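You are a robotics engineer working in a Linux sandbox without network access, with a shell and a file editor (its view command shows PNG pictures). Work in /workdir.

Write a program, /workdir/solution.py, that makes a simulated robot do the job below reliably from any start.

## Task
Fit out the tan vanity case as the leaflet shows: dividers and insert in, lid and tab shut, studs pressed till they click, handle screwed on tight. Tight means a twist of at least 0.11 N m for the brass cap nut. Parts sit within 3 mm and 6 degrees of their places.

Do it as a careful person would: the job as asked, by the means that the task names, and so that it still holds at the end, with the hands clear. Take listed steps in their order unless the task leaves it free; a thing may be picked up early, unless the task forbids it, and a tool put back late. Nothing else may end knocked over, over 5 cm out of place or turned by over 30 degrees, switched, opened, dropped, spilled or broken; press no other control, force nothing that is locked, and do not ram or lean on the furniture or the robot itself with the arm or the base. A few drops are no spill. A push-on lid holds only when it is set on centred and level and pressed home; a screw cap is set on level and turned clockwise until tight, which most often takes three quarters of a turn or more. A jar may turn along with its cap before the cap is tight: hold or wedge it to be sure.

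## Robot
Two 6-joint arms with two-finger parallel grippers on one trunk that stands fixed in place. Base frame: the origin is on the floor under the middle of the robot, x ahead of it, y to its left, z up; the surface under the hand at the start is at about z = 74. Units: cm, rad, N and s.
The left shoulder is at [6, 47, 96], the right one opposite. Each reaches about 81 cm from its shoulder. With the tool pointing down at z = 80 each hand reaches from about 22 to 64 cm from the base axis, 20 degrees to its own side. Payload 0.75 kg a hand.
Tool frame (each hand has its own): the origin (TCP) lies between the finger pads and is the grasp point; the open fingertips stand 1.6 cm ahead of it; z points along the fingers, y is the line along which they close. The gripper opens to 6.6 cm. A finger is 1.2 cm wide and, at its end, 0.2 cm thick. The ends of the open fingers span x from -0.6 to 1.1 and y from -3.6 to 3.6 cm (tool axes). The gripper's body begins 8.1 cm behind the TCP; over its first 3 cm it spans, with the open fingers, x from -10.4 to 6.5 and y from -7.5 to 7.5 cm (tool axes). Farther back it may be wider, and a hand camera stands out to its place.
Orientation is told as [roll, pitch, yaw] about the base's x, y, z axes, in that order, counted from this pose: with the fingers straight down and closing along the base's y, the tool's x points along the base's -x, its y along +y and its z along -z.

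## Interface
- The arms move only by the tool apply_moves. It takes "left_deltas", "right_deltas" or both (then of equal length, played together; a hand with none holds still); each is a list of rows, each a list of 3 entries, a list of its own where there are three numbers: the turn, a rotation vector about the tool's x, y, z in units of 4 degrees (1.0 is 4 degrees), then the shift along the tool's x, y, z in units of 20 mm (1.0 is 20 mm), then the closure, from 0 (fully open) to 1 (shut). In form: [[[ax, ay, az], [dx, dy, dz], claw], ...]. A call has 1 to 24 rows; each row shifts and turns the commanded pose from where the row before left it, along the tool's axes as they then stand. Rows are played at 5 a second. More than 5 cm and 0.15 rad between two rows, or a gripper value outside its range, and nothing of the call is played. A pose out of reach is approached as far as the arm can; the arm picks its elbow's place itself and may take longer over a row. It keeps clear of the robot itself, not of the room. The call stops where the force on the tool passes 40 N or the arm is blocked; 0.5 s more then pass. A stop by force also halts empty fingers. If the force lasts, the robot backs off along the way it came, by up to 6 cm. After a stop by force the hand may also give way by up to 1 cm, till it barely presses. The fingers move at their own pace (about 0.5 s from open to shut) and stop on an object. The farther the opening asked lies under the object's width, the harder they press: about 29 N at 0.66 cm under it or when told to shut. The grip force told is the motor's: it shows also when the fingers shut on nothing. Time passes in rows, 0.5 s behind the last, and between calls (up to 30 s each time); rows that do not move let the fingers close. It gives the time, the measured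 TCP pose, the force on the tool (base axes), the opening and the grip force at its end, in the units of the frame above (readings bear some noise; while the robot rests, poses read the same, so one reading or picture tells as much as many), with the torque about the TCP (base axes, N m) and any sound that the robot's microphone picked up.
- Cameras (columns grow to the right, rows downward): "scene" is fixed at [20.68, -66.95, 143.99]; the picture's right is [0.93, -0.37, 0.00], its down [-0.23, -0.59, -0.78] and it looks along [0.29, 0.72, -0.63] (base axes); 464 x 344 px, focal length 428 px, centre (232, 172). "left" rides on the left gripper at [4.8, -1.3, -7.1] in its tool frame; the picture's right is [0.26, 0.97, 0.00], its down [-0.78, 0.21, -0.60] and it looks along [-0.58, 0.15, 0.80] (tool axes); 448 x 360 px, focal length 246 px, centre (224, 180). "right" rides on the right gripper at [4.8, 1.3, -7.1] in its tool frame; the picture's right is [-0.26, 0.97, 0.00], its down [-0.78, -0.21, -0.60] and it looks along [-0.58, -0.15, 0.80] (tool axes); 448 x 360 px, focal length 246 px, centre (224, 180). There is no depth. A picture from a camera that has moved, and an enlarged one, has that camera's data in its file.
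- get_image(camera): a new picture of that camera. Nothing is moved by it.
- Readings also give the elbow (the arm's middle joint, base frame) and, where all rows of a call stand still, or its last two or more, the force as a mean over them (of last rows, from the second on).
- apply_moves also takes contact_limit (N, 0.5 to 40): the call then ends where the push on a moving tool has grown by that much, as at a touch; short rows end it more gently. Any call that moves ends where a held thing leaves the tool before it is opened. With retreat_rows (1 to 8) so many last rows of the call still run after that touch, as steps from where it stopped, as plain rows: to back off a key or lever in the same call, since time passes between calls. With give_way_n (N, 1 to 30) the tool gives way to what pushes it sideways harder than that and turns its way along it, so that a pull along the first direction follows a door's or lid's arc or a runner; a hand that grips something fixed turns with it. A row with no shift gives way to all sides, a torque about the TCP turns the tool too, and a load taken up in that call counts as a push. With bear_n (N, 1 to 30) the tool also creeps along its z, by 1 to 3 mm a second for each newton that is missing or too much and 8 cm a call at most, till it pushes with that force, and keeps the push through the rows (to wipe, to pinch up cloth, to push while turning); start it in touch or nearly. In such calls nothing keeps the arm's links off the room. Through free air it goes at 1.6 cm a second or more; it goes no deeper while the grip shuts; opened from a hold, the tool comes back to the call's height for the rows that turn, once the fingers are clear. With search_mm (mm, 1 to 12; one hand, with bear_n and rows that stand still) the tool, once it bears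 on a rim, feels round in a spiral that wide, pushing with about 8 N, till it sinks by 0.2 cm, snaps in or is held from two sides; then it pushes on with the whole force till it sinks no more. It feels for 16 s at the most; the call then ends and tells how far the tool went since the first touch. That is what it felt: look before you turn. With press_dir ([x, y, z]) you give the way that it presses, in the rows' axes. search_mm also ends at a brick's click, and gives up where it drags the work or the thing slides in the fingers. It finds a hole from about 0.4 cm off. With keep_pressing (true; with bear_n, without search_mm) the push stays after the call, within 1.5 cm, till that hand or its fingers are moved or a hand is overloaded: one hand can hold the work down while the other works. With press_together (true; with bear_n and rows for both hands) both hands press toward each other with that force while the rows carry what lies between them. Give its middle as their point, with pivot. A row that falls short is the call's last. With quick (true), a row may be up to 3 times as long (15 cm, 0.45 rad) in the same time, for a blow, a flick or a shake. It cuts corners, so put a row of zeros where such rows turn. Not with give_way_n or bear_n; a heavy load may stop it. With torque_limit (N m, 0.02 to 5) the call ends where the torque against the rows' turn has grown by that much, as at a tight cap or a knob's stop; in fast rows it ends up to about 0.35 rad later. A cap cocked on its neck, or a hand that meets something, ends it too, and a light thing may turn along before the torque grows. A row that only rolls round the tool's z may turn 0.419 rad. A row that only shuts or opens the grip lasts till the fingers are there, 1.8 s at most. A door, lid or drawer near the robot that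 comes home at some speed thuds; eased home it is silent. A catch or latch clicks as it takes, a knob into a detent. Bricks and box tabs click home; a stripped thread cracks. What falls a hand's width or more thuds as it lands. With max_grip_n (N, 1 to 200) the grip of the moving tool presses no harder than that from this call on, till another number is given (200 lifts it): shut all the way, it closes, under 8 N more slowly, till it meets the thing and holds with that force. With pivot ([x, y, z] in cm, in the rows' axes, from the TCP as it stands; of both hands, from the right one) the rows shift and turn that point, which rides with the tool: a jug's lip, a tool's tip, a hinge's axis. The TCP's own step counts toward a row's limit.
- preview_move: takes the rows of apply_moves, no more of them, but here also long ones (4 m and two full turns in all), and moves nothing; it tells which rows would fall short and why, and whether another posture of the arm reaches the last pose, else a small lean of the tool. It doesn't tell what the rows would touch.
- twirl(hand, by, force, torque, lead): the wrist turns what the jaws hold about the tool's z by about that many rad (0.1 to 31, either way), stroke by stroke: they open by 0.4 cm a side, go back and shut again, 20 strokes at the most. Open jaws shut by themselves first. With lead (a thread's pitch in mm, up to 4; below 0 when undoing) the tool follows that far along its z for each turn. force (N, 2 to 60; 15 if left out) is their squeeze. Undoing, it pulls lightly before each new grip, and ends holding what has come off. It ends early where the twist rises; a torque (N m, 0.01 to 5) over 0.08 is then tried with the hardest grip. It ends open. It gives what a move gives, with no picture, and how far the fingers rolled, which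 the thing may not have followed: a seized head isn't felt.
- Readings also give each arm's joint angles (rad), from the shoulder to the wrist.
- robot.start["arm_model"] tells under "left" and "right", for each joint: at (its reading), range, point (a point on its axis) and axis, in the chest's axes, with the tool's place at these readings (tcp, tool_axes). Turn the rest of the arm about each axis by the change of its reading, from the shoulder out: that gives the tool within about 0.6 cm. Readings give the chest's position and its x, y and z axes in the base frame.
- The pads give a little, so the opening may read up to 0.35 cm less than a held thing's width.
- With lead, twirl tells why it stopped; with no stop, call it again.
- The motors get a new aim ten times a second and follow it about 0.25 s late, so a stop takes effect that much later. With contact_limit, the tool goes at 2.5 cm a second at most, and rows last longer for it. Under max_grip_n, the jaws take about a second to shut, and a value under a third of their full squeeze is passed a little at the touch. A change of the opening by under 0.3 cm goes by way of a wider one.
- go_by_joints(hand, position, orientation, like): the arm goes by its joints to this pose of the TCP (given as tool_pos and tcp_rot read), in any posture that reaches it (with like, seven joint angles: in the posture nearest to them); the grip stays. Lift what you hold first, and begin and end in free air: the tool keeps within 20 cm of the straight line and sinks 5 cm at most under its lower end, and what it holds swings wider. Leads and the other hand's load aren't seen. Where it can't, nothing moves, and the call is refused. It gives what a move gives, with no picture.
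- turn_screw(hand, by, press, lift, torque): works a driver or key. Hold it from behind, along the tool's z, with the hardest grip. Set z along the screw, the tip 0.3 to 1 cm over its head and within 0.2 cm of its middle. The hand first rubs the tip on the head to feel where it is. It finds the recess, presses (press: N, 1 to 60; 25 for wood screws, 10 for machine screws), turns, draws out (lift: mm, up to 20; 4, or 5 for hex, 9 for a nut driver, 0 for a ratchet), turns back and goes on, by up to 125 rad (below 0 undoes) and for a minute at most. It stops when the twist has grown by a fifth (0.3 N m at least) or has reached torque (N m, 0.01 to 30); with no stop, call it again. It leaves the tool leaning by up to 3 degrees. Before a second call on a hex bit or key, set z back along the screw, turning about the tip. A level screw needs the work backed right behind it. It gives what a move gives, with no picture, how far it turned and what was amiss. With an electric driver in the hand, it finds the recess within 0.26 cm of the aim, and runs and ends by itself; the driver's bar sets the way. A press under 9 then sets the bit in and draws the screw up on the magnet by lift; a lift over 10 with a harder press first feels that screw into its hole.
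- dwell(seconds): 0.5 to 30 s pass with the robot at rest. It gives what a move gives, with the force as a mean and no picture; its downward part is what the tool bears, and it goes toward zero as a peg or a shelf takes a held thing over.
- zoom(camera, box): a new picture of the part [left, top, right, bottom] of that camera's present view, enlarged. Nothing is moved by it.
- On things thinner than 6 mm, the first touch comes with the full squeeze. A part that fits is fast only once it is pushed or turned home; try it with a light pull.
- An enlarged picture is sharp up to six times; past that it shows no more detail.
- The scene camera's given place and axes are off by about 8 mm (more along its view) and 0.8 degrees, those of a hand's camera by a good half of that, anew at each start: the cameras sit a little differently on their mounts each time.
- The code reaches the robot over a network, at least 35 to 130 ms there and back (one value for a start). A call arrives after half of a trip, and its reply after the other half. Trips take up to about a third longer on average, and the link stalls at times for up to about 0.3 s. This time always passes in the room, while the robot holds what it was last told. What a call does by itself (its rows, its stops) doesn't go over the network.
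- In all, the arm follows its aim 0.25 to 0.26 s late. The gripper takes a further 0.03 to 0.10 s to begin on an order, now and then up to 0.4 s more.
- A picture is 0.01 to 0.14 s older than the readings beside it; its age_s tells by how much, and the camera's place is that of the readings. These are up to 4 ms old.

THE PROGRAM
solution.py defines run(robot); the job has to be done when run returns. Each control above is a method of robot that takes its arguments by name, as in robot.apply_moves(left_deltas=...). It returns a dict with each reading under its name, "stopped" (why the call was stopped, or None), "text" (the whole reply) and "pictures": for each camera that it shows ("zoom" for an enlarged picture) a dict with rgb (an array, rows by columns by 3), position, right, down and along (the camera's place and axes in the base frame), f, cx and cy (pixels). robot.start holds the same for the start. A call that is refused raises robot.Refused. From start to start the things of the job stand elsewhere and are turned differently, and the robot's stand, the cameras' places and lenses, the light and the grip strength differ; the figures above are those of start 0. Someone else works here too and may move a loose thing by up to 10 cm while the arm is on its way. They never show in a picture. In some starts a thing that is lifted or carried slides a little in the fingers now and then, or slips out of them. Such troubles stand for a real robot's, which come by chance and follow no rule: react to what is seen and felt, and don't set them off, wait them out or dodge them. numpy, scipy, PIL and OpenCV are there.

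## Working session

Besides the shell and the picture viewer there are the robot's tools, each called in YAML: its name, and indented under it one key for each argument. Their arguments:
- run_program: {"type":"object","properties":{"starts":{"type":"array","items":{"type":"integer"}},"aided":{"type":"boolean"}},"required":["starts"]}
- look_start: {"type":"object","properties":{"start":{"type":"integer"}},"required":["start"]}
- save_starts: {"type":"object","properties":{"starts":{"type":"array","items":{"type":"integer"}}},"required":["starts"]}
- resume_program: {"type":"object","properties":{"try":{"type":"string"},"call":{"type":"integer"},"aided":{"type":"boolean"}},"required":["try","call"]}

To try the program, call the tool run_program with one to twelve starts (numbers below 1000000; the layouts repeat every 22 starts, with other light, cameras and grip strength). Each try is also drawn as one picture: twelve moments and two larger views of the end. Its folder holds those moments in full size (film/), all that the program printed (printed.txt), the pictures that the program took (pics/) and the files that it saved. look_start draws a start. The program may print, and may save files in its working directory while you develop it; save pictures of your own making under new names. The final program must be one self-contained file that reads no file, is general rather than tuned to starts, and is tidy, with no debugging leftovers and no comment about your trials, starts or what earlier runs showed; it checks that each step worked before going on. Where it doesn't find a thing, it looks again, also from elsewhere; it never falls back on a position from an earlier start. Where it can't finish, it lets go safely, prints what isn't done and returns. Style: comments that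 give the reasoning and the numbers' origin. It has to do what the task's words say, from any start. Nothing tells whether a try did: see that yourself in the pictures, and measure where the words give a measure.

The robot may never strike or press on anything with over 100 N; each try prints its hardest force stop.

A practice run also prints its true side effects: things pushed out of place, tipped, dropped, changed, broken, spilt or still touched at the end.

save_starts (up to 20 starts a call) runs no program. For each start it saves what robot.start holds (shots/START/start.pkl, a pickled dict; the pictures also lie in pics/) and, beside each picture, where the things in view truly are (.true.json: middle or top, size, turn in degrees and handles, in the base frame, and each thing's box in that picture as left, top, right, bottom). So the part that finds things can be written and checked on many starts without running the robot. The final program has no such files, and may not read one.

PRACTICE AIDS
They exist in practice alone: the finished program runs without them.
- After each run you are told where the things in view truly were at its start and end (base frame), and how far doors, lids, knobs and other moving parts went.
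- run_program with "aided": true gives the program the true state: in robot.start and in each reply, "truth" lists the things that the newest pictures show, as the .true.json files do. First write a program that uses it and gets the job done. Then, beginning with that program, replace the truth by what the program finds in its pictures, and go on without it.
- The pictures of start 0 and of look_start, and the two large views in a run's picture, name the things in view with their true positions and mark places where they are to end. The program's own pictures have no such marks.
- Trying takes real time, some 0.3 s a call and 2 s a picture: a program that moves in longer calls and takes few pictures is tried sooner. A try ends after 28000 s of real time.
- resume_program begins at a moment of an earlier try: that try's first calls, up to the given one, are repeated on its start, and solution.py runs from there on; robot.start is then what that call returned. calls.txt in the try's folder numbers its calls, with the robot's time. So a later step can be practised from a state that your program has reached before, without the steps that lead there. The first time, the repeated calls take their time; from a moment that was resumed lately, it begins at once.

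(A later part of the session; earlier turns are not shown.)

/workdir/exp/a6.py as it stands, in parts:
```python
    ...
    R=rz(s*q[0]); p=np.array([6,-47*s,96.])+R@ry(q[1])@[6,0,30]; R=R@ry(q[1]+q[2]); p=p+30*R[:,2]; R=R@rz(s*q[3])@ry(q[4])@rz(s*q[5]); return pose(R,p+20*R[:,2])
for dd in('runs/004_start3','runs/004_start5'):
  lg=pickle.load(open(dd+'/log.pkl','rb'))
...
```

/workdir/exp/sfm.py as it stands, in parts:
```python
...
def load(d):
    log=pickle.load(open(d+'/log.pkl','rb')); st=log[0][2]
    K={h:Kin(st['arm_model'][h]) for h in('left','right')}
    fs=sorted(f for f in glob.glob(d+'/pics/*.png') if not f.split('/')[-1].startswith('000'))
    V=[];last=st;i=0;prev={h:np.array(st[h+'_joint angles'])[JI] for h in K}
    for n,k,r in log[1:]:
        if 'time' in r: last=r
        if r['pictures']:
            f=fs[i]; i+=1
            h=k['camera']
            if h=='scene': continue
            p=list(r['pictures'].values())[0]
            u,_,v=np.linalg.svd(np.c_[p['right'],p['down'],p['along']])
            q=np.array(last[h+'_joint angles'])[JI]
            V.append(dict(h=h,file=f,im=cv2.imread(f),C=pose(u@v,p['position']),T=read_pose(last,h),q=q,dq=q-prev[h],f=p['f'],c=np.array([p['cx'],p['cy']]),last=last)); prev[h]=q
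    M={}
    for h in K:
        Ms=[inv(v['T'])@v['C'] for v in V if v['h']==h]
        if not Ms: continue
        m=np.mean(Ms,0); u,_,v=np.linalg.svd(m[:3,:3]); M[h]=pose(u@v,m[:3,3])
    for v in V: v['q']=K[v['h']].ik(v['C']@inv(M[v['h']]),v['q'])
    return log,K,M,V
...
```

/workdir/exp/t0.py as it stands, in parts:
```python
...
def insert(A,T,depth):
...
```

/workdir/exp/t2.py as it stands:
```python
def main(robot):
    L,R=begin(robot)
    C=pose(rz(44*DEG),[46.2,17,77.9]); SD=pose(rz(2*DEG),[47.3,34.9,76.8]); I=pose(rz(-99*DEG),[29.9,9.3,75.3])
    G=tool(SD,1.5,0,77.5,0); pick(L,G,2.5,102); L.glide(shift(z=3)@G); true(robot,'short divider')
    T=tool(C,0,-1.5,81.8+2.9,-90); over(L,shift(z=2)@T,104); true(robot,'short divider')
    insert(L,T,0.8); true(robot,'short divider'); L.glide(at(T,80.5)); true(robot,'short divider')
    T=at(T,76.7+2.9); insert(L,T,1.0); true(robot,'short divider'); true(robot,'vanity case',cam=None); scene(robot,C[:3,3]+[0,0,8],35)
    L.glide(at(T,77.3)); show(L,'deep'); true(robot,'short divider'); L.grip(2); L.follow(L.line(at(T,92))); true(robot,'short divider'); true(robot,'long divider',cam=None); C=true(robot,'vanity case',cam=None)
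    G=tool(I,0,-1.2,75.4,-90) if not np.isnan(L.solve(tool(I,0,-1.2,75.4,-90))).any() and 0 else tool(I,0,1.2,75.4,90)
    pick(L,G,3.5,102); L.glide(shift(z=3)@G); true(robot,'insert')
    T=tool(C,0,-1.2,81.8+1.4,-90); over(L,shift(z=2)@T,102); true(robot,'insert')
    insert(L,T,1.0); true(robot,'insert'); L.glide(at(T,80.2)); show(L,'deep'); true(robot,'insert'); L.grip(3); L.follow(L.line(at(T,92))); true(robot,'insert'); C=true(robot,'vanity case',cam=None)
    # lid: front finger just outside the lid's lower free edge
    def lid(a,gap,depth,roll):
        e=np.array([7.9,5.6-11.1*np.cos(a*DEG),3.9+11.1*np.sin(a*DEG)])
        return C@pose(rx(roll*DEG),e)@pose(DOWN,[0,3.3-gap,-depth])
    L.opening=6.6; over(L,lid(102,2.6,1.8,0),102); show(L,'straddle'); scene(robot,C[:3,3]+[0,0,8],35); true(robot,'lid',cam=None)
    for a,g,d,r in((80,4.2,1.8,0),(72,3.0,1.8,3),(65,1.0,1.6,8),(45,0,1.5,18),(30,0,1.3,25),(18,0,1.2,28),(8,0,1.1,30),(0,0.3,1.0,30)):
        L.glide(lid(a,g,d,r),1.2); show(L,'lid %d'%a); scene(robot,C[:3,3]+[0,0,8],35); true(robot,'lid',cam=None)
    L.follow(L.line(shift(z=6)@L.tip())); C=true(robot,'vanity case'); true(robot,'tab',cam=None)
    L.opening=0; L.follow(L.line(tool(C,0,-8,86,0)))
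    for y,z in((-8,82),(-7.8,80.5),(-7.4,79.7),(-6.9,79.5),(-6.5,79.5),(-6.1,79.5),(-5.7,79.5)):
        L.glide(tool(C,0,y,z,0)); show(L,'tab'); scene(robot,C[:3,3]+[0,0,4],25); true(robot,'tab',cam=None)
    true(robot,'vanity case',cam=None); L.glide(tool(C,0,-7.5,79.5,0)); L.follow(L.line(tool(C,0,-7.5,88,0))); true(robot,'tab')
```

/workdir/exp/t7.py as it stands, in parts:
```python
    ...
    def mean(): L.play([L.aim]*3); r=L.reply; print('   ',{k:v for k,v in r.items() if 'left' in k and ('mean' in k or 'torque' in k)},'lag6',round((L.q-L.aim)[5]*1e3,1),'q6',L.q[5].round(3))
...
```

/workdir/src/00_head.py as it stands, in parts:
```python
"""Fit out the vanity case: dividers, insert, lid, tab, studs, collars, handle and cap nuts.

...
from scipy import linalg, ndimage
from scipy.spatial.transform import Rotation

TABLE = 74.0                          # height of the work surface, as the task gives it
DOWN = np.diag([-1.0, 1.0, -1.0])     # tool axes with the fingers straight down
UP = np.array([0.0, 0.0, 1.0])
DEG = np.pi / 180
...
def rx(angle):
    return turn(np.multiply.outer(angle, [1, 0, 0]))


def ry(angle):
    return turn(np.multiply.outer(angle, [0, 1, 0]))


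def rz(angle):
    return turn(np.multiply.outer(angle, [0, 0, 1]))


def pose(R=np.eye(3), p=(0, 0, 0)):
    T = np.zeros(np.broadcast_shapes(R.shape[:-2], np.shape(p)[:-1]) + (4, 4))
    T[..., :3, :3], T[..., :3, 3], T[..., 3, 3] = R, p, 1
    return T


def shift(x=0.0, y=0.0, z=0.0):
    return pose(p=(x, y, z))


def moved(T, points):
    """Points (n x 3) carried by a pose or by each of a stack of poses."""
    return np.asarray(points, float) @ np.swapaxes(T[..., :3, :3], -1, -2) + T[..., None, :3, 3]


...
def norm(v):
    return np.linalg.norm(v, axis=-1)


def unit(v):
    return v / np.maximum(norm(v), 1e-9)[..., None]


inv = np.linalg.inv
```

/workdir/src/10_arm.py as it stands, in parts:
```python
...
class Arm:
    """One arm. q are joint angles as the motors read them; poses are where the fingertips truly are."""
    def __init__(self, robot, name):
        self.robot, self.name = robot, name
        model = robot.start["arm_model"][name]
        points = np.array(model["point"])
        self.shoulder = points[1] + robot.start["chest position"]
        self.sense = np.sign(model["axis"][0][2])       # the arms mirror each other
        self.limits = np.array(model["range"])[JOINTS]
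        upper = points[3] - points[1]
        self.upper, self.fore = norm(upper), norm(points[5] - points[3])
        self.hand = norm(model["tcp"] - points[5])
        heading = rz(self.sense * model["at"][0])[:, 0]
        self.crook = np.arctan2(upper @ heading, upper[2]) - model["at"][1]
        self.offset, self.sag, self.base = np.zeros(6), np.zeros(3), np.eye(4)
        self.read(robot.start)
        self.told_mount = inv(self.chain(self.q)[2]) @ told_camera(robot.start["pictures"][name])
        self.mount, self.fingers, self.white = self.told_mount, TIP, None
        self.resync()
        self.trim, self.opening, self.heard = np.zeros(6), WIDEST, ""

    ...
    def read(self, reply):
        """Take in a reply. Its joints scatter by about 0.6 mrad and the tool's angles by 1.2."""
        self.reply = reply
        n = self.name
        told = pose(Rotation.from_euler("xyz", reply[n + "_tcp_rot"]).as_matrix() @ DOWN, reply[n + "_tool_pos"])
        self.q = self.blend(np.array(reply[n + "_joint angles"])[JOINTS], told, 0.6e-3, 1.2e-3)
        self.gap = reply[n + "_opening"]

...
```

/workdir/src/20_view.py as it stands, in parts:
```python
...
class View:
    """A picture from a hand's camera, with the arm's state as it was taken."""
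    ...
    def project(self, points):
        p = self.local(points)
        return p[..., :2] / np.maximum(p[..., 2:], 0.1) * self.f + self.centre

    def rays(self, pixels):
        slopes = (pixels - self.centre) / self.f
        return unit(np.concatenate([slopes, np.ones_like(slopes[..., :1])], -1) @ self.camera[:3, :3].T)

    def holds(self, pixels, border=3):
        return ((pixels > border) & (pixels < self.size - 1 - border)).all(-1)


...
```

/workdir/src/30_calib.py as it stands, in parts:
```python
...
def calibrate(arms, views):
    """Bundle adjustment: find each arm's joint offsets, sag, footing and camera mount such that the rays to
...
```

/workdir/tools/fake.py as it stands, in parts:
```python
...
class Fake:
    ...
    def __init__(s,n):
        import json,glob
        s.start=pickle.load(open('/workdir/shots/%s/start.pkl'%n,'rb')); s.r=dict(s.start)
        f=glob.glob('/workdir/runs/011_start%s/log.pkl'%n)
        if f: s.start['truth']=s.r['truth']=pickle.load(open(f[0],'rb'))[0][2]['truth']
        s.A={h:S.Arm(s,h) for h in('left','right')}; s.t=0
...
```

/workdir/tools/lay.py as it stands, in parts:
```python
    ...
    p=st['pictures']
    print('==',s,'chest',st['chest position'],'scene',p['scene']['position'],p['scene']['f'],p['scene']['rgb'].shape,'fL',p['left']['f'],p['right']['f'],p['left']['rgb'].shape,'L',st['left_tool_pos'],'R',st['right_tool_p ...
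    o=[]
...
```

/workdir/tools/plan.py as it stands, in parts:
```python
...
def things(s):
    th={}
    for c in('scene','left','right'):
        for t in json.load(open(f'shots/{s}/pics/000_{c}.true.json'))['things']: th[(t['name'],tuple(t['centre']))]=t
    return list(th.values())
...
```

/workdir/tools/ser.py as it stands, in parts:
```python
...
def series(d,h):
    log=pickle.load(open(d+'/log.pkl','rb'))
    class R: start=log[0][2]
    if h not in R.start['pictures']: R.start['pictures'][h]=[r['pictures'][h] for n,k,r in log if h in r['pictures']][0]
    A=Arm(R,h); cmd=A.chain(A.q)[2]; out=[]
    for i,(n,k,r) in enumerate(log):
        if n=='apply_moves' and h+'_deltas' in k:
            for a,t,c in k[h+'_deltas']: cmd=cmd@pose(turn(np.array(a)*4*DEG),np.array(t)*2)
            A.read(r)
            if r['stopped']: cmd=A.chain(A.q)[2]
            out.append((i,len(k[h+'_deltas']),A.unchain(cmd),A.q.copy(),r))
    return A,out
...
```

```bash
cd /workdir; mkdir -p build; cat > src/40_shapes.py <<'E'


# ---------------------------------------------------------------- shapes

TAN, CREAM, WINE, BRASS, WOOD, DARK, GREY = range(7)      # materials, which pictures tell apart by colour
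NOTHING, CREASE, SEAM = -1, -2, -3                        # no material, and two kinds of line on a surface


class Piece:
    """A convex solid of one material."""

    def __init__(self, corners, material):
        hull = ConvexHull(corners)
        self.corners, self.material = hull.points[hull.vertices], material
        self.planes = np.unique(hull.equations.round(5), axis=0)
        self.middle = (self.corners.min(0) + self.corners.max(0)) / 2
        self.radius = norm(self.corners - self.middle).max()
        edges = []                    # points on the edges, each with the edge's direction and both faces' normals
        for (face, corner), other in np.ndenumerate(hull.neighbors):
            normals = hull.equations[[face, other], :3]
            if face < other and normals[0] @ normals[1] < 0.9999:
                a, b = hull.points[np.delete(hull.simplices[face], corner)]
                edges += [[p, unit(b - a), *normals] for p in dots(a, b)]
        self.edges = np.array(edges)

    def distance(self, points):
        """Negative inside; a little short of the truth off the edges."""
        return (points @ self.planes[:, :3].T + self.planes[:, 3]).max(-1)

    def hit(self, origin, rays):
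        """How far each ray goes till it enters the piece."""
        slope = rays @ self.planes[:, :3].T + 1e-12
        way = -(self.planes[:, :3] @ origin + self.planes[:, 3]) / slope
        enter, leave = np.where(slope < 0, way, 0).max(1), np.where(slope > 0, way, np.inf).min(1)
        return np.where(enter < leave, enter, np.inf)


class Shape:
    """A rigid body of convex pieces, with lines (kind, points) that show on its surface."""

    def __init__(self, pieces, lines=()):
        self.pieces, self.lines = pieces, list(lines)
        self.corners = np.vstack([piece.corners for piece in pieces])
        self.middle = (self.corners.min(0) + self.corners.max(0)) / 2
        self.radius = norm(self.corners - self.middle).max()
        edges = [edge for piece in pieces for edge in piece.edges]
        kinds = [piece.material for piece in pieces for _ in piece.edges]
        for kind, line in lines:
            edges += [[p, unit(b - a), UP, UP] for a, b in zip(line, line[1:]) for p in dots(a, b, 0.3)]
            kinds += [kind] * (len(edges) - len(kinds))
        bare = self.distance(np.array(edges)[:, 0]) > -0.02
        self.edges, self.kinds = np.array(edges)[bare], np.array(kinds)[bare]

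    def distance(self, points):
        return np.min([piece.distance(points) for piece in self.pieces], 0)

    def plus(self, other, T=np.eye(4)):
        """This shape joined with another that stands at T."""
        return Shape(self.pieces + [Piece(moved(T, piece.corners), piece.material) for piece in other.pieces],
                     self.lines + [(kind, moved(T, line)) for kind, line in other.lines])


class Thing:
    """A shape at a pose."""

    def __init__(self, shape, T, name=""):
        self.shape, self.T, self.name = shape, T, name

    @property
    def middle(self):
        return moved(self.T, [self.shape.middle])[0]

    def distance(self, points, far=3.0):
        """Distance from each point, but far at the most."""
        out = np.full(points.shape[:-1], far)
        near = norm(points - self.middle) < self.shape.radius + far
        if near.any():
            out[near] = np.minimum(self.shape.distance(moved(inv(self.T), points[near])), far)
        return out


def cast(origin, rays, things):
    """Distance and material of what each ray meets first, and its number among the things."""
    depth, found = np.full(len(rays), np.inf), np.full((len(rays), 2), NOTHING)
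    for number, thing in enumerate(things):
        start, ways = moved(inv(thing.T), [origin])[0], rays @ thing.T[:3, :3]
        for piece in thing.shape.pieces:
            to = piece.middle - start
            near = np.flatnonzero((ways @ to) ** 2 > to @ to - piece.radius ** 2)
            if len(near):
                hit = piece.hit(start, ways[near])
                first = hit < depth[near]
                depth[near[first]], found[near[first]] = hit[first], (piece.material, number)
    return depth, found[:, 0], found[:, 1]


def dots(a, b, spacing=0.5):
    count = int(norm(b - a) / spacing) + 1
    return a + np.outer(np.arange(0.5, count), b - a) / count


def block(x, y, z, material, bevel=0.0):
    """A box between the given bounds, with its edges cut back by bevel."""
    bounds = np.sort([x, y, z])
    signs = np.array(list(itertools.product((-1, 1), repeat=3)))
    halves = np.diff(bounds)[:, 0] / 2 - bevel * (1 - np.eye(3))
    return Piece((bounds.mean(1) + signs[:, None] * halves).reshape(-1, 3), material)


def ring(radius, z, x=0.0, y=0.0, sides=24):
    angle = np.linspace(0, 2 * np.pi, sides + 1)
    return np.c_[x + radius * np.cos(angle), y + radius * np.sin(angle), np.full(sides + 1, z)]


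def turned(profile, material, x=0.0, y=0.0, sides=24):
    """A solid of revolution through the (radius, z) points of a profile."""
    return Piece(np.vstack([ring(radius, z, x, y, sides)[1:] for radius, z in profile]), material)


def frame(x, y, z):
    return np.array([[x, y, z], [-x, y, z], [-x, -y, z], [x, -y, z], [x, y, z]], float)


def tray(x, y, z, wall, floor, material, bevel=0.0):
    """The five pieces of an open box with half sizes x and y."""
    return [block((-x, x), (-y, y), (z[0], z[0] + floor), material, bevel)] + [
        piece for s in (-1, 1) for piece in (block((s * x, s * (x - wall)), (-y, y), z, material, bevel),
                                             block((-x, x), (s * y, s * (y - wall)), z, material, bevel))]
E
cat > src/45_kit.py <<'E'


# The kit, as measured in enlarged pictures. Each part's origin is the middle of its underside, and x runs
# along it. The case's hinge is on its +y side.
RIM, LID_TOP, POST_TOP = 7.8, 9.2, 11.2
HOLES = [(x, y) for x in (-7.5, 7.5) for y in (-4.0, 4.0)]
POSTS = [(-6.0, 0.0), (6.0, 0.0)]
HINGE, TAB_HINGE = shift(0, 5.6, RIM), shift(0, -5.7, 8.7)
LID_OPEN, TAB_OPEN = 102 * DEG, 85 * DEG
BODY = Shape(tray(9, 5.5, (0, RIM), 0.5, 0.5, TAN, 0.13) + tray(8.5, 5.0, (0.5, 7.5), 0.03, 0.03, CREAM))
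LID = Shape([block((-9, 9), (-5.5, 5.5), (RIM, LID_TOP), TAN, 0.13),
             block((-6.5, 6.5), (-4.5, 4.5), (RIM - 0.03, RIM), CREAM)]
            + [turned([(0.3, LID_TOP), (0.3, POST_TOP)], BRASS, *at, sides=12) for at in POSTS]
            + [turned([(0.26, LID_TOP), (0.26, LID_TOP + 0.01)], DARK, *at, sides=16) for at in HOLES],
            [(SEAM, frame(8.5, 5.0, LID_TOP))])
TAB = Shape([block((-1.5, 1.5), (-5.9, -5.55), (4.8, 8.8), WINE, 0.08)])
LONG = Shape([block((s * 0.26, s * 8.4), (-0.2, 0.2), (0, 4.4), WINE) for s in (-1, 1)]
             + [block((-0.3, 0.3), (-0.2, 0.2), (0, 2.15), WINE)])
SHORT = Shape([block((s * 0.26, s * 4.9), (-0.2, 0.2), (0, 4.4), WINE) for s in (-1, 1)]
              + [block((-0.3, 0.3), (-0.2, 0.2), (2.25, 4.4), WINE)])
INSERT = Shape(tray(8.35, 4.85, (0, 2.6), 0.4, 0.4, CREAM, 0.1) + [block((-0.7, 0.7), (-4.45, 4.45), (0.4, 2.4), WINE, 0.1)])
ARCH = [(-5.0, 0.45), (-3.0, 3.0), (3.0, 3.0), (5.0, 0.45)]          # the top of the handle's strap
HANDLE = Shape([turned([(1.3, 0), (1.3, 0.45)], WINE, *at) for at in POSTS]
               + [Piece([(x, y, z - down) for x, z in ends for y in (-0.75, 0.75) for down in (0, 0.45)], WINE)
                  for ends in zip(ARCH, ARCH[1:])], [(CREASE, ring(0.375, 0.45, *at, sides=12)) for at in POSTS])
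COLLAR = Shape([turned([(1.4, 0), (1.4, 0.7)], BRASS, sides=32)],
               [(CREASE, ring(radius, z)) for radius in (0.37, 1.4) for z in (0, 0.7)])
NUT = Shape([turned([(0.88, 0), (0.88, 1.2), (0.8, 1.5), (0.6, 1.8), (0.3, 1.96), (0.02, 2.0)], BRASS)])
STUD = Shape([turned([(0.7, 0.6), (0.7, 1.35), (0.5, 1.55), (0.25, 1.66), (0.02, 1.7)], BRASS),
              turned([(0.2, 0), (0.2, 0.6)], BRASS, sides=12)], [(CREASE, ring(0.7, z)) for z in (0.6, 1.35)])
STAND = Shape([block((-5, 5), (-3.6, 3.6), (0, 0.6), WOOD)]
              + [block((-4, 4), (y - 0.25, y + 0.25), (0.6, 2), WOOD) for y in (-2.7, -1.7, 1.7, 2.7)])
# A finger's end in the fingertips' frame, on the +y side and shut.
FINGER = [(x, y, z) for xs, ys, z in (((-0.52, 0.52), (0, 0.2), 0), ((-3.3, 2.5), (0.58, 3.0), -6.6),
                                      ((-3.3, 2.5), (0.58, 3.4), -9)) for x in xs for y in ys]
FINGERS = [Shape([Piece(np.multiply(FINGER, [1, s, 1]), DARK)]) for s in (1, -1)]


def hinged(hinge, angle):
    return hinge @ pose(rx(-angle)) @ inv(hinge)


def case_shape(lid, tab):
    return BODY.plus(LID.plus(TAB, hinged(TAB_HINGE, tab)), hinged(HINGE, lid))


def fingers_in(view):
    """The two fingers of the hand whose camera took a view."""
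    T = view.camera @ inv(view.arm.mount) @ view.arm.fingers
    return [Thing(finger, T @ shift(y=s * view.gap / 2)) for finger, s in zip(FINGERS, (1, -1))]
E
sed -i 's/^from scipy.spatial.transform import Rotation/from scipy.spatial import ConvexHull\nfrom scipy.spatial.transform import Rotation/' src/00_head.py
cat > tools/mk <<'E'
#!/bin/bash
cd /workdir; cat src/*.py > build/lib.py
E
chmod +x tools/mk; tools/mk
cat > build/dev.py <<'E'
import sys,os,glob,pickle,time,json
sys.path.insert(0,'/workdir/build')
import lib
from lib import *
np.set_printoptions(precision=2,suppress=True,linewidth=200)
lib.note=lambda *a:None
def TP(x,y,z,yaw=0,pit=0,rol=0): return pose(rz(yaw*DEG)@ry(pit*DEG)@rx(rol*DEG)@DOWN,[x,y,z])
class Stub: pass
def load(d,arms=None):
    "views of a run, with the arms given or fresh ones"
    d='/workdir/runs/'+d; log=pickle.load(open(d+'/log.pkl','rb'))
    if arms is None:
        R=Stub(); R.start=log[0][2]; arms=[Arm(R,h) for h in('left','right')]
        for A in arms: A.robot=None
    fs=sorted((f for f in glob.glob(d+'/pics/*.png') if int(os.path.basename(f).split('_')[0])>0),key=lambda f:int(os.path.basename(f).split('_')[0]))
    fs=fs[len(fs)-sum(bool(r['pictures']) for n,k,r in log[1:]):]
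    V=[];i=0
    for n,k,r in log:
        if 'left_tool_pos' in r:
            for A in arms: A.read(r)
        if r['pictures'] and n!='start':
            f=fs[i]; i+=1
            if k['camera']=='scene': continue
            p=dict(list(r['pictures'].values())[0]); p['rgb']=cv2.imread(f)[...,::-1].copy()
            v=View(arms[k['camera']=='right'],p); v.file=f; v.n=int(os.path.basename(f).split('_')[0]); v.truth=r.get('truth'); V.append(v)
    return arms,V,log
def survey(d,fresh=False):
    f='/workdir/tmp/sv_%s.pkl'%d
    if os.path.exists(f) and not fresh: return pickle.load(open(f,'rb'))
    arms,V,log=load(d); V=V[:38]
    for A in arms: A.white=np.median(np.vstack([v.rgb[:100:4,::4].reshape(-1,3) for v in V if v.arm is A]),0)
    X=calibrate(arms,V); tr={}
    for n,k,r in log:
        for t in r.get('truth') or []: tr[(t['name'],)+tuple(np.round(t['centre']))]=t
    out=(arms,V,X,list(tr.values())); pickle.dump(out,open(f,'wb')); return out
RUNS=['025_start%d'%s for s in(0,1,2,6,7,8,9,10)]+['004_start3','004_start5']
OPEN=case_shape(LID_OPEN,TAB_OPEN); SHUT=case_shape(0,0)
def true_things(tr,case=OPEN):
    K={'vanity case':(case,3.9,0),'long divider':(LONG,2.2,0),'short divider':(SHORT,2.2,0),'insert':(INSERT,1.3,0),'leather handle':(HANDLE,1.5,0),'collar':(COLLAR,.3,0),'cap nut':(NUT,1,0),'corner stud':(STUD,.8,0),'divider stand':(STAND,1,90)}
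    out=[]
    for t in tr:
        for k,(s,h,a) in K.items():
            if t['name'].endswith(k):
                th=Thing(s,pose(rz(((t.get('yaw') or 0)+a)*DEG),np.array(t['centre'])-[0,0,h]),k); th.tilt=t.get('tilt') or 0; out.append(th)
    return out
def draw(v,things,k=2):
    im=cv2.resize(v.rgb[...,::-1],None,fx=k,fy=k,interpolation=cv2.INTER_CUBIC); im=np.clip(im*(150/v.arm.white.max()),0,255).astype(np.uint8); al=things+fingers_in(v)
    for th in al:
        e=th.shape.edges; P=moved(th.T,e[:,0]); r=P-v.camera[:3,3]; f=np.einsum('nkj,nj->nk',e[:,2:]@th.T[:3,:3].T,r)
        m=((f[:,0]*f[:,1]<0)|(th.shape.kinds<0))&v.holds(v.project(P))
        if not m.any(): continue
        d,_,_=cast(v.camera[:3,3],unit(r[m]),al)
        for u in v.project(P[m][d>norm(r[m])-0.15]): cv2.circle(im,tuple(np.round(((u+.5)*k-.5)*16).astype(int).tolist()),14,(0,255,0),-1,cv2.LINE_AA,4)
    cv2.putText(im,str(getattr(v,'n','')),(3,14),0,.5,(0,255,255)); return im
def sheet(ims,cols,f='/workdir/tmp/m.png'):
    ims=list(ims); ims+=[ims[0]*0]*(-len(ims)%cols); cv2.imwrite(f,np.vstack([np.hstack(ims[i:i+cols]) for i in range(0,len(ims),cols)]))
E
cd build; python - <<'E'
from dev import *
for d in RUNS: a,V,X,tr=survey(d); print(d,len(V),len(X),a[0].white,a[1].white,len(true_things(tr)))
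_,V,_=load('005_start5',a); th=true_things(tr)
sheet([draw(v,th,1.7) for v in V if v.n in(7,68,76,100)],2)
E
```

```text
025_start0 36 354 [110. 104.  93.] [127. 120. 105.] 14
025_start1 36 421 [134. 128. 102.] [154. 151. 130.] 14
025_start2 36 521 [128. 120.  99.] [134. 131. 120.] 14
025_start6 36 288 [138. 131. 108.] [129. 123. 103.] 14
025_start7 36 385 [113. 109.  96.] [133. 123. 108.] 14
025_start8 36 234 [146. 137. 118.] [144. 133. 114.] 14
025_start9 36 435 [137. 133. 112.] [127. 128. 119.] 14
025_start10 36 262 [122. 118. 103.] [105.  99.  89.] 14
004_start3 36 381 [146. 138. 117.] [131. 126. 103.] 14
004_start5 36 358 [107. 100.  85.] [115. 105.  90.] 14
```

View /workdir/tmp/m.png

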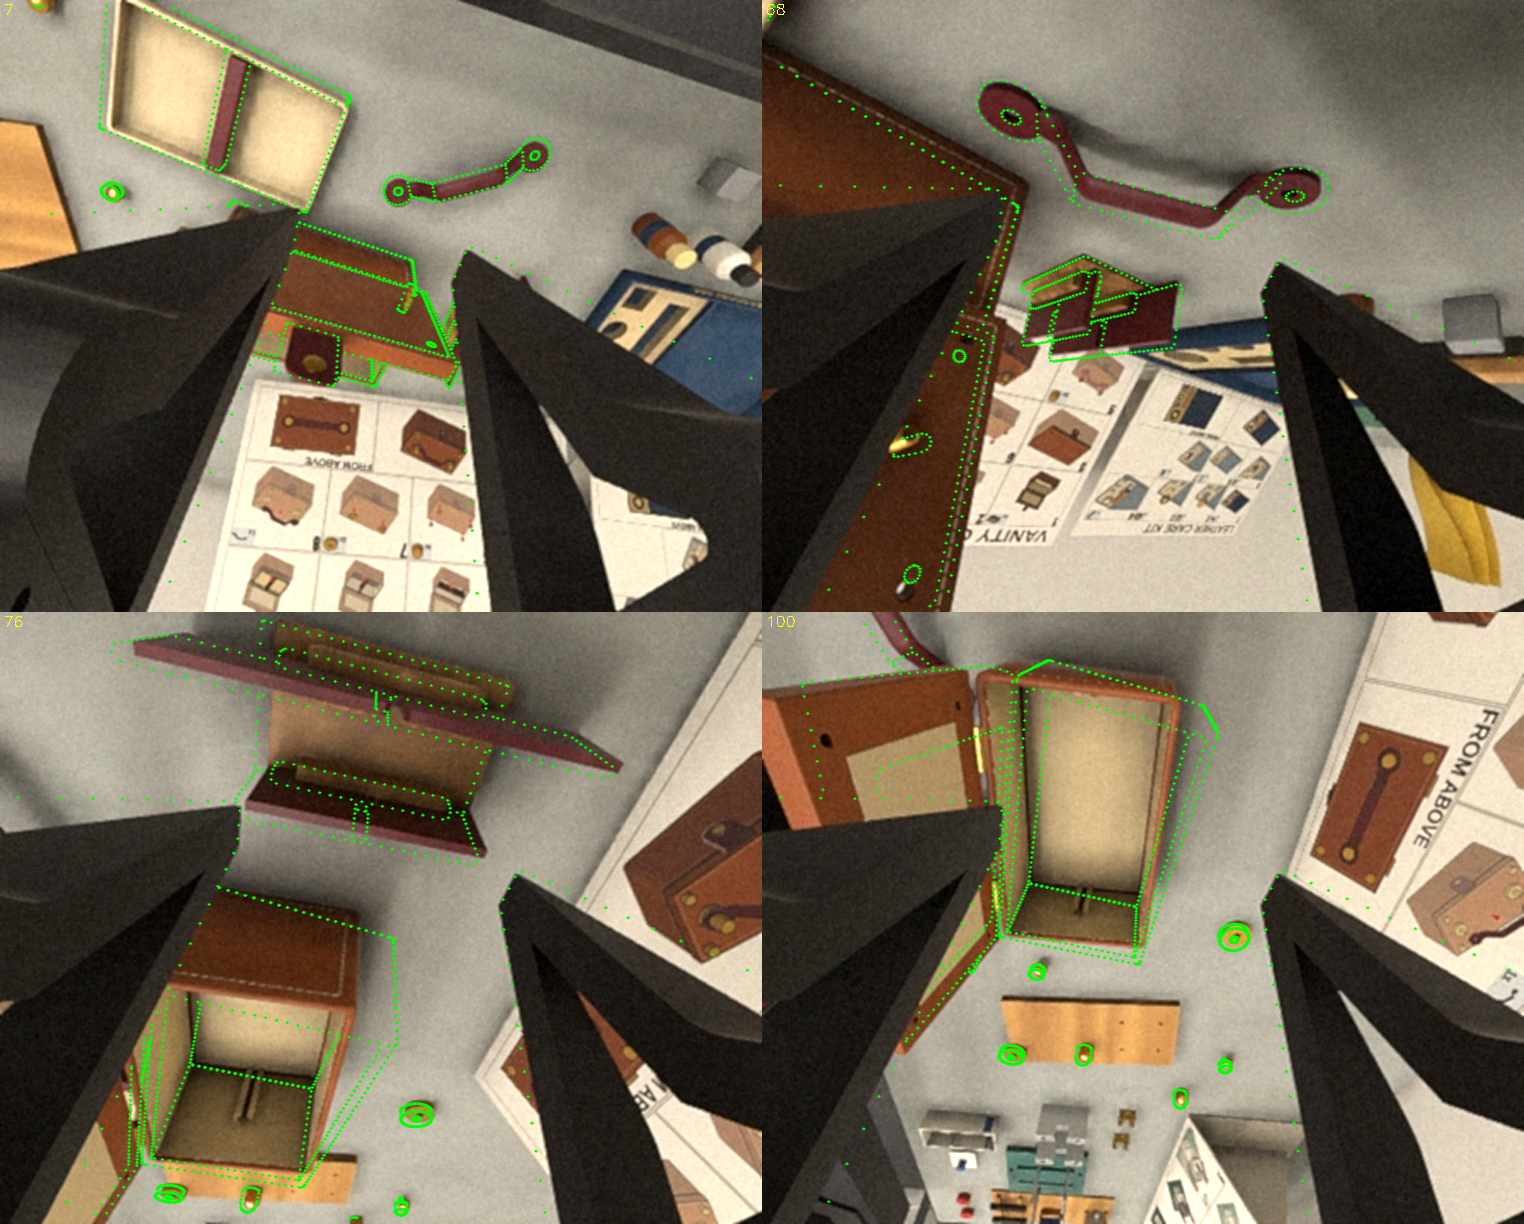

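```bash
cd /workdir/build; cat > /tmp/a.py <<'E'
from dev import *
S={m:[] for m in range(7)}
for d in RUNS:
    a,V,X,tr=survey(d); th=true_things(tr); per={m:[] for m in range(7)}
    for v in V[::2]:
        g=np.stack(np.meshgrid(np.arange(0,448,2),np.arange(0,360,2)),-1); r=v.rays(g.reshape(-1,2)*1.); dep,m,_=cast(v.camera[:3,3],r,th+fingers_in(v))
        G=v.camera[:3,3]+r*((74-v.camera[2,3])/r[:,2])[:,None]; m[(m<0)&(G[:,0]>27)&(G[:,0]<60)&(G[:,1]>10)&(G[:,1]<35)]=GREY
        m=m.reshape(g.shape[:2]); hsv=cv2.cvtColor((cv2.GaussianBlur(v.rgb,(0,0),.6)/v.arm.white).astype(np.float32),cv2.COLOR_RGB2HSV)[::2,::2]; hsv[...,0]=(hsv[...,0]+180)%360-180
        for k in S: per[k].append(hsv[ndimage.binary_erosion(m==k,iterations=1)])
    print(d,' | '.join('%d %.2f %.2f'%tuple(np.median(np.vstack(per[k]),0)) for k in S))
    for k in S: S[k]+=per[k]
ims=[]
for k in S:
    x=np.vstack(S[k]); print(k,len(x),*np.percentile(x,[2,10,50,90,98],axis=0).T)
    H=np.histogram2d(x[:,1],x[:,0],[100,120],[[0,1],[-40,80]])[0][::-1]; H=np.sqrt(H/H.max())
    im=cv2.applyColorMap(cv2.resize((H*255).astype(np.uint8),None,fx=3,fy=3,interpolation=0),cv2.COLORMAP_INFERNO); im[::30]=80; im[:,::30]=80; im[:,120]=200; cv2.putText(im,'tan cream wine brass wood dark grey'.split()[k],(3,14),0,.5,(0,255,255)); ims.append(im)
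sheet(ims,4)
E
PYTHONPATH=. python /tmp/a.py
```

```text
Traceback (most recent call last):
  File "/tmp/a.py", line 1, in <module>
    from dev import *
  File "/workdir/build/dev.py", line 3, in <module>
    import lib
  File "/workdir/build/lib.py", line 7, in <module>
    import cv2
ModuleNotFoundError: No module named 'cv2'
```

View /workdir/tmp/m.png

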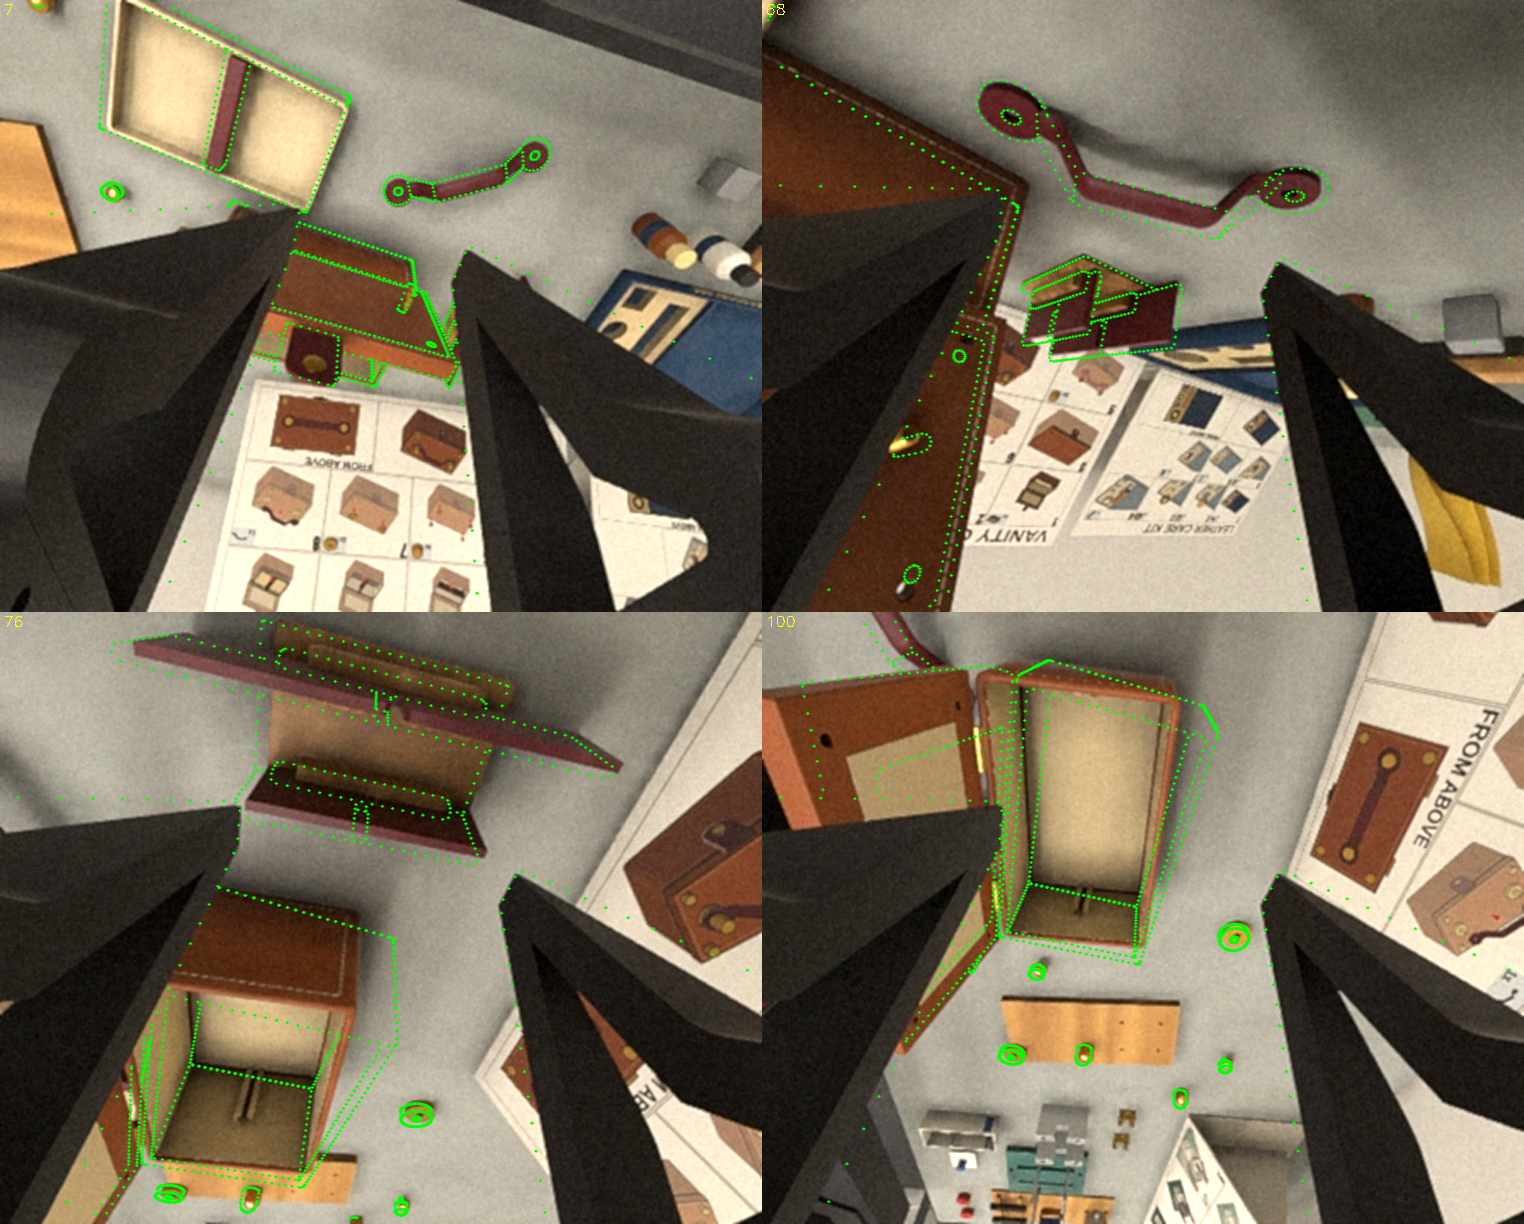

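```bash
cd /workdir/build; python - < /tmp/a.py
```

```text
025_start0 18 0.56 0.74 | 37 0.16 1.21 | -8 0.43 0.57 | 41 0.62 1.13 | 29 0.48 0.68 | -102 0.07 0.25 | -141 0.12 1.26
025_start1 20 0.60 0.94 | 35 0.16 1.23 | -5 0.45 0.51 | 41 0.61 1.11 | 28 0.41 0.82 | -70 0.06 0.29 | -137 0.12 0.96
025_start2 18 0.55 0.75 | 31 0.15 1.20 | -8 0.42 0.57 | 41 0.53 1.19 | 27 0.46 0.75 | -58 0.06 0.25 | -134 0.14 1.20
025_start6 20 0.59 0.70 | 37 0.25 0.98 | -1 0.51 0.48 | 40 0.62 1.12 | 29 0.50 0.66 | 28 0.07 0.24 | -141 0.06 1.12
025_start7 19 0.62 0.65 | 35 0.20 1.27 | -5 0.47 0.58 | 39 0.63 1.01 | 28 0.51 0.76 | 1 0.07 0.25 | -134 0.06 1.16
025_start8 19 0.58 0.90 | 34 0.17 1.25 | -7 0.43 0.63 | 40 0.45 1.09 | 27 0.45 0.80 | -71 0.06 0.28 | -134 0.09 1.25
025_start9 19 0.59 0.89 | 32 0.19 1.26 | -5 0.45 0.58 | 39 0.47 1.11 | 27 0.46 0.74 | -29 0.06 0.28 | -131 0.10 1.13
025_start10 19 0.58 0.82 | 36 0.20 1.21 | -6 0.44 0.64 | 39 0.59 1.06 | 26 0.46 0.66 | -16 0.06 0.28 | -136 0.08 1.19
004_start3 20 0.60 0.68 | 37 0.20 1.20 | 0 0.48 0.53 | 39 0.59 1.02 | 28 0.43 0.77 | 22 0.06 0.25 | -143 0.05 1.12
004_start5 20 0.56 0.79 | 37 0.22 1.15 | -4 0.45 0.59 | 40 0.63 1.22 | 28 0.50 0.64 | 17 0.07 0.26 | -141 0.07 1.12
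0 129116 [-58.21  15.38  20.04  22.22  29.42] [0.07 0.35 0.58 0.68 0.71] [0.43 0.55 0.75 1.13 1.31]
1 282304 [19.2  28.69 35.81 39.43 41.57] [0.08 0.12 0.19 0.35 0.59] [0.46 0.69 1.2  1.52 1.63]
2 50662 [-111.1   -18.34   -4.85   12.89   27.7 ] [0.08 0.27 0.46 0.59 0.68] [0.3  0.37 0.57 0.84 1.1 ]
3 16153 [-136.83   31.8    40.52   47.78   67.18] [0.03 0.17 0.59 0.72 0.85] [0.57 0.72 1.1  1.78 2.03]
4 17207 [-7.48 22.58 28.58 31.13 32.37] [0.08 0.32 0.46 0.56 0.67] [0.36 0.48 0.73 0.99 1.1 ]
5 2029007 [-156.22 -135.88  -15.52   51.68  129.54] [0.01 0.02 0.06 0.14 0.36] [0.13 0.18 0.26 0.95 1.5 ]
6 323168 [-156.68 -147.71 -137.81 -127.09   11.1 ] [0.02 0.04 0.08 0.13 0.15] [0.59 0.83 1.16 1.34 1.42]
```

```bash
cd /workdir; python - <<'E'
s=open('src/20_view.py').read()
s+='''

def table_colour(views):
    """The colour of the lit table in one camera's views: the commonest tint where the table must be."""
    pixels = np.mgrid[0:views[0].size[0]:5, 0:views[0].size[1] // 3:5].reshape(2, -1).T      # clear of the fingers
    colours = []
    for view in views:
        rays, eye = view.rays(pixels), view.camera[:3, 3]
        ground = eye + rays * (TABLE - eye[2]) / rays[:, 2:]
        u, v = pixels[(abs(ground[:, 0] - 42) < 16) & (abs(ground[:, 1]) < 42)].T
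        colours.append(cv2.blur(view.rgb, (3, 3))[v, u] + 1.0)
    colours = np.vstack(colours)
    tint = np.diff(np.log(colours))
    trials = tint[norm(tint) < 0.45][::50]
    commonest = max(trials, key=lambda trial: (norm(tint[::5] - trial) < 0.05).sum())
    return np.percentile(colours[norm(tint - commonest) < 0.05], 60, axis=0).astype(np.float32)
'''
open('src/20_view.py','w').write(s)
s=open('build/dev.py').read()
s=s.replace("np.median(np.vstack([v.rgb[:100:4,::4].reshape(-1,3) for v in V if v.arm is A]),0)","table_colour([v for v in V if v.arm is A])")
open('build/dev.py','w').write(s)
E
tools/mk; rm tmp/sv_*; cd build; python - < /tmp/a.py
```

```text
025_start0 20 0.61 0.65 | 36 0.27 1.07 | -1 0.47 0.51 | 39 0.67 1.04 | 29 0.54 0.59 | 24 0.09 0.21 | 52 0.01 0.96
025_start1 20 0.65 0.82 | 36 0.27 1.07 | 2 0.50 0.44 | 39 0.66 0.99 | 29 0.50 0.71 | 30 0.10 0.25 | 37 0.03 0.74
025_start2 20 0.61 0.66 | 36 0.26 1.06 | 0 0.46 0.50 | 40 0.57 1.06 | 29 0.54 0.66 | 28 0.09 0.23 | 35 0.01 0.95
025_start6 20 0.61 0.63 | 36 0.30 0.88 | 1 0.53 0.43 | 39 0.64 1.01 | 29 0.54 0.59 | 31 0.12 0.22 | 23 0.01 0.95
025_start7 20 0.65 0.57 | 36 0.25 1.13 | -1 0.49 0.52 | 38 0.66 0.91 | 29 0.54 0.67 | 25 0.11 0.23 | 14 0.01 0.96
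025_start8 20 0.62 0.80 | 36 0.26 1.13 | 0 0.46 0.56 | 39 0.52 0.98 | 29 0.51 0.70 | 28 0.10 0.24 | 40 0.01 0.99
025_start9 20 0.62 0.77 | 36 0.27 1.09 | 0 0.47 0.50 | 39 0.51 0.95 | 29 0.51 0.63 | 26 0.09 0.24 | 26 0.01 0.91
025_start10 20 0.62 0.72 | 36 0.27 1.06 | 0 0.46 0.56 | 38 0.63 0.92 | 28 0.51 0.58 | 25 0.09 0.25 | 30 0.02 0.97
004_start3 21 0.63 0.62 | 36 0.26 1.10 | 2 0.50 0.48 | 38 0.62 0.93 | 28 0.47 0.70 | 31 0.12 0.23 | 35 0.01 0.97
004_start5 20 0.60 0.70 | 35 0.29 1.02 | 0 0.48 0.52 | 39 0.66 1.07 | 28 0.54 0.57 | 27 0.13 0.23 | 21 0.02 0.91
0 129092 [15.51 18.22 20.67 22.58 34.11] [0.09 0.41 0.62 0.7  0.73] [0.39 0.49 0.67 1.   1.14]
1 282270 [21.7  33.22 36.35 38.19 39.59] [0.17 0.23 0.27 0.41 0.63] [0.4  0.61 1.07 1.34 1.43]
2 50637 [-9.29 -5.75  0.5  16.27 31.37] [0.05 0.31 0.48 0.61 0.71] [0.27 0.33 0.5  0.73 0.93]
3 16133 [20.67 34.03 39.3  46.41 62.03] [0.02 0.23 0.63 0.74 0.86] [0.51 0.65 0.98 1.61 1.76]
4 17194 [12.87 25.45 29.1  30.87 32.  ] [0.13 0.39 0.52 0.61 0.7 ] [0.32 0.42 0.64 0.87 0.96]
5 2029224 [-107.91   -7.07   28.46   48.4    86.53] [0.01 0.03 0.1  0.2  0.4 ] [0.12 0.16 0.23 0.81 1.28]
6 323017 [-162.88 -118.82   31.51  105.95  164.7 ] [0.   0.   0.01 0.04 0.12] [0.5  0.69 0.95 1.06 1.12]
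```

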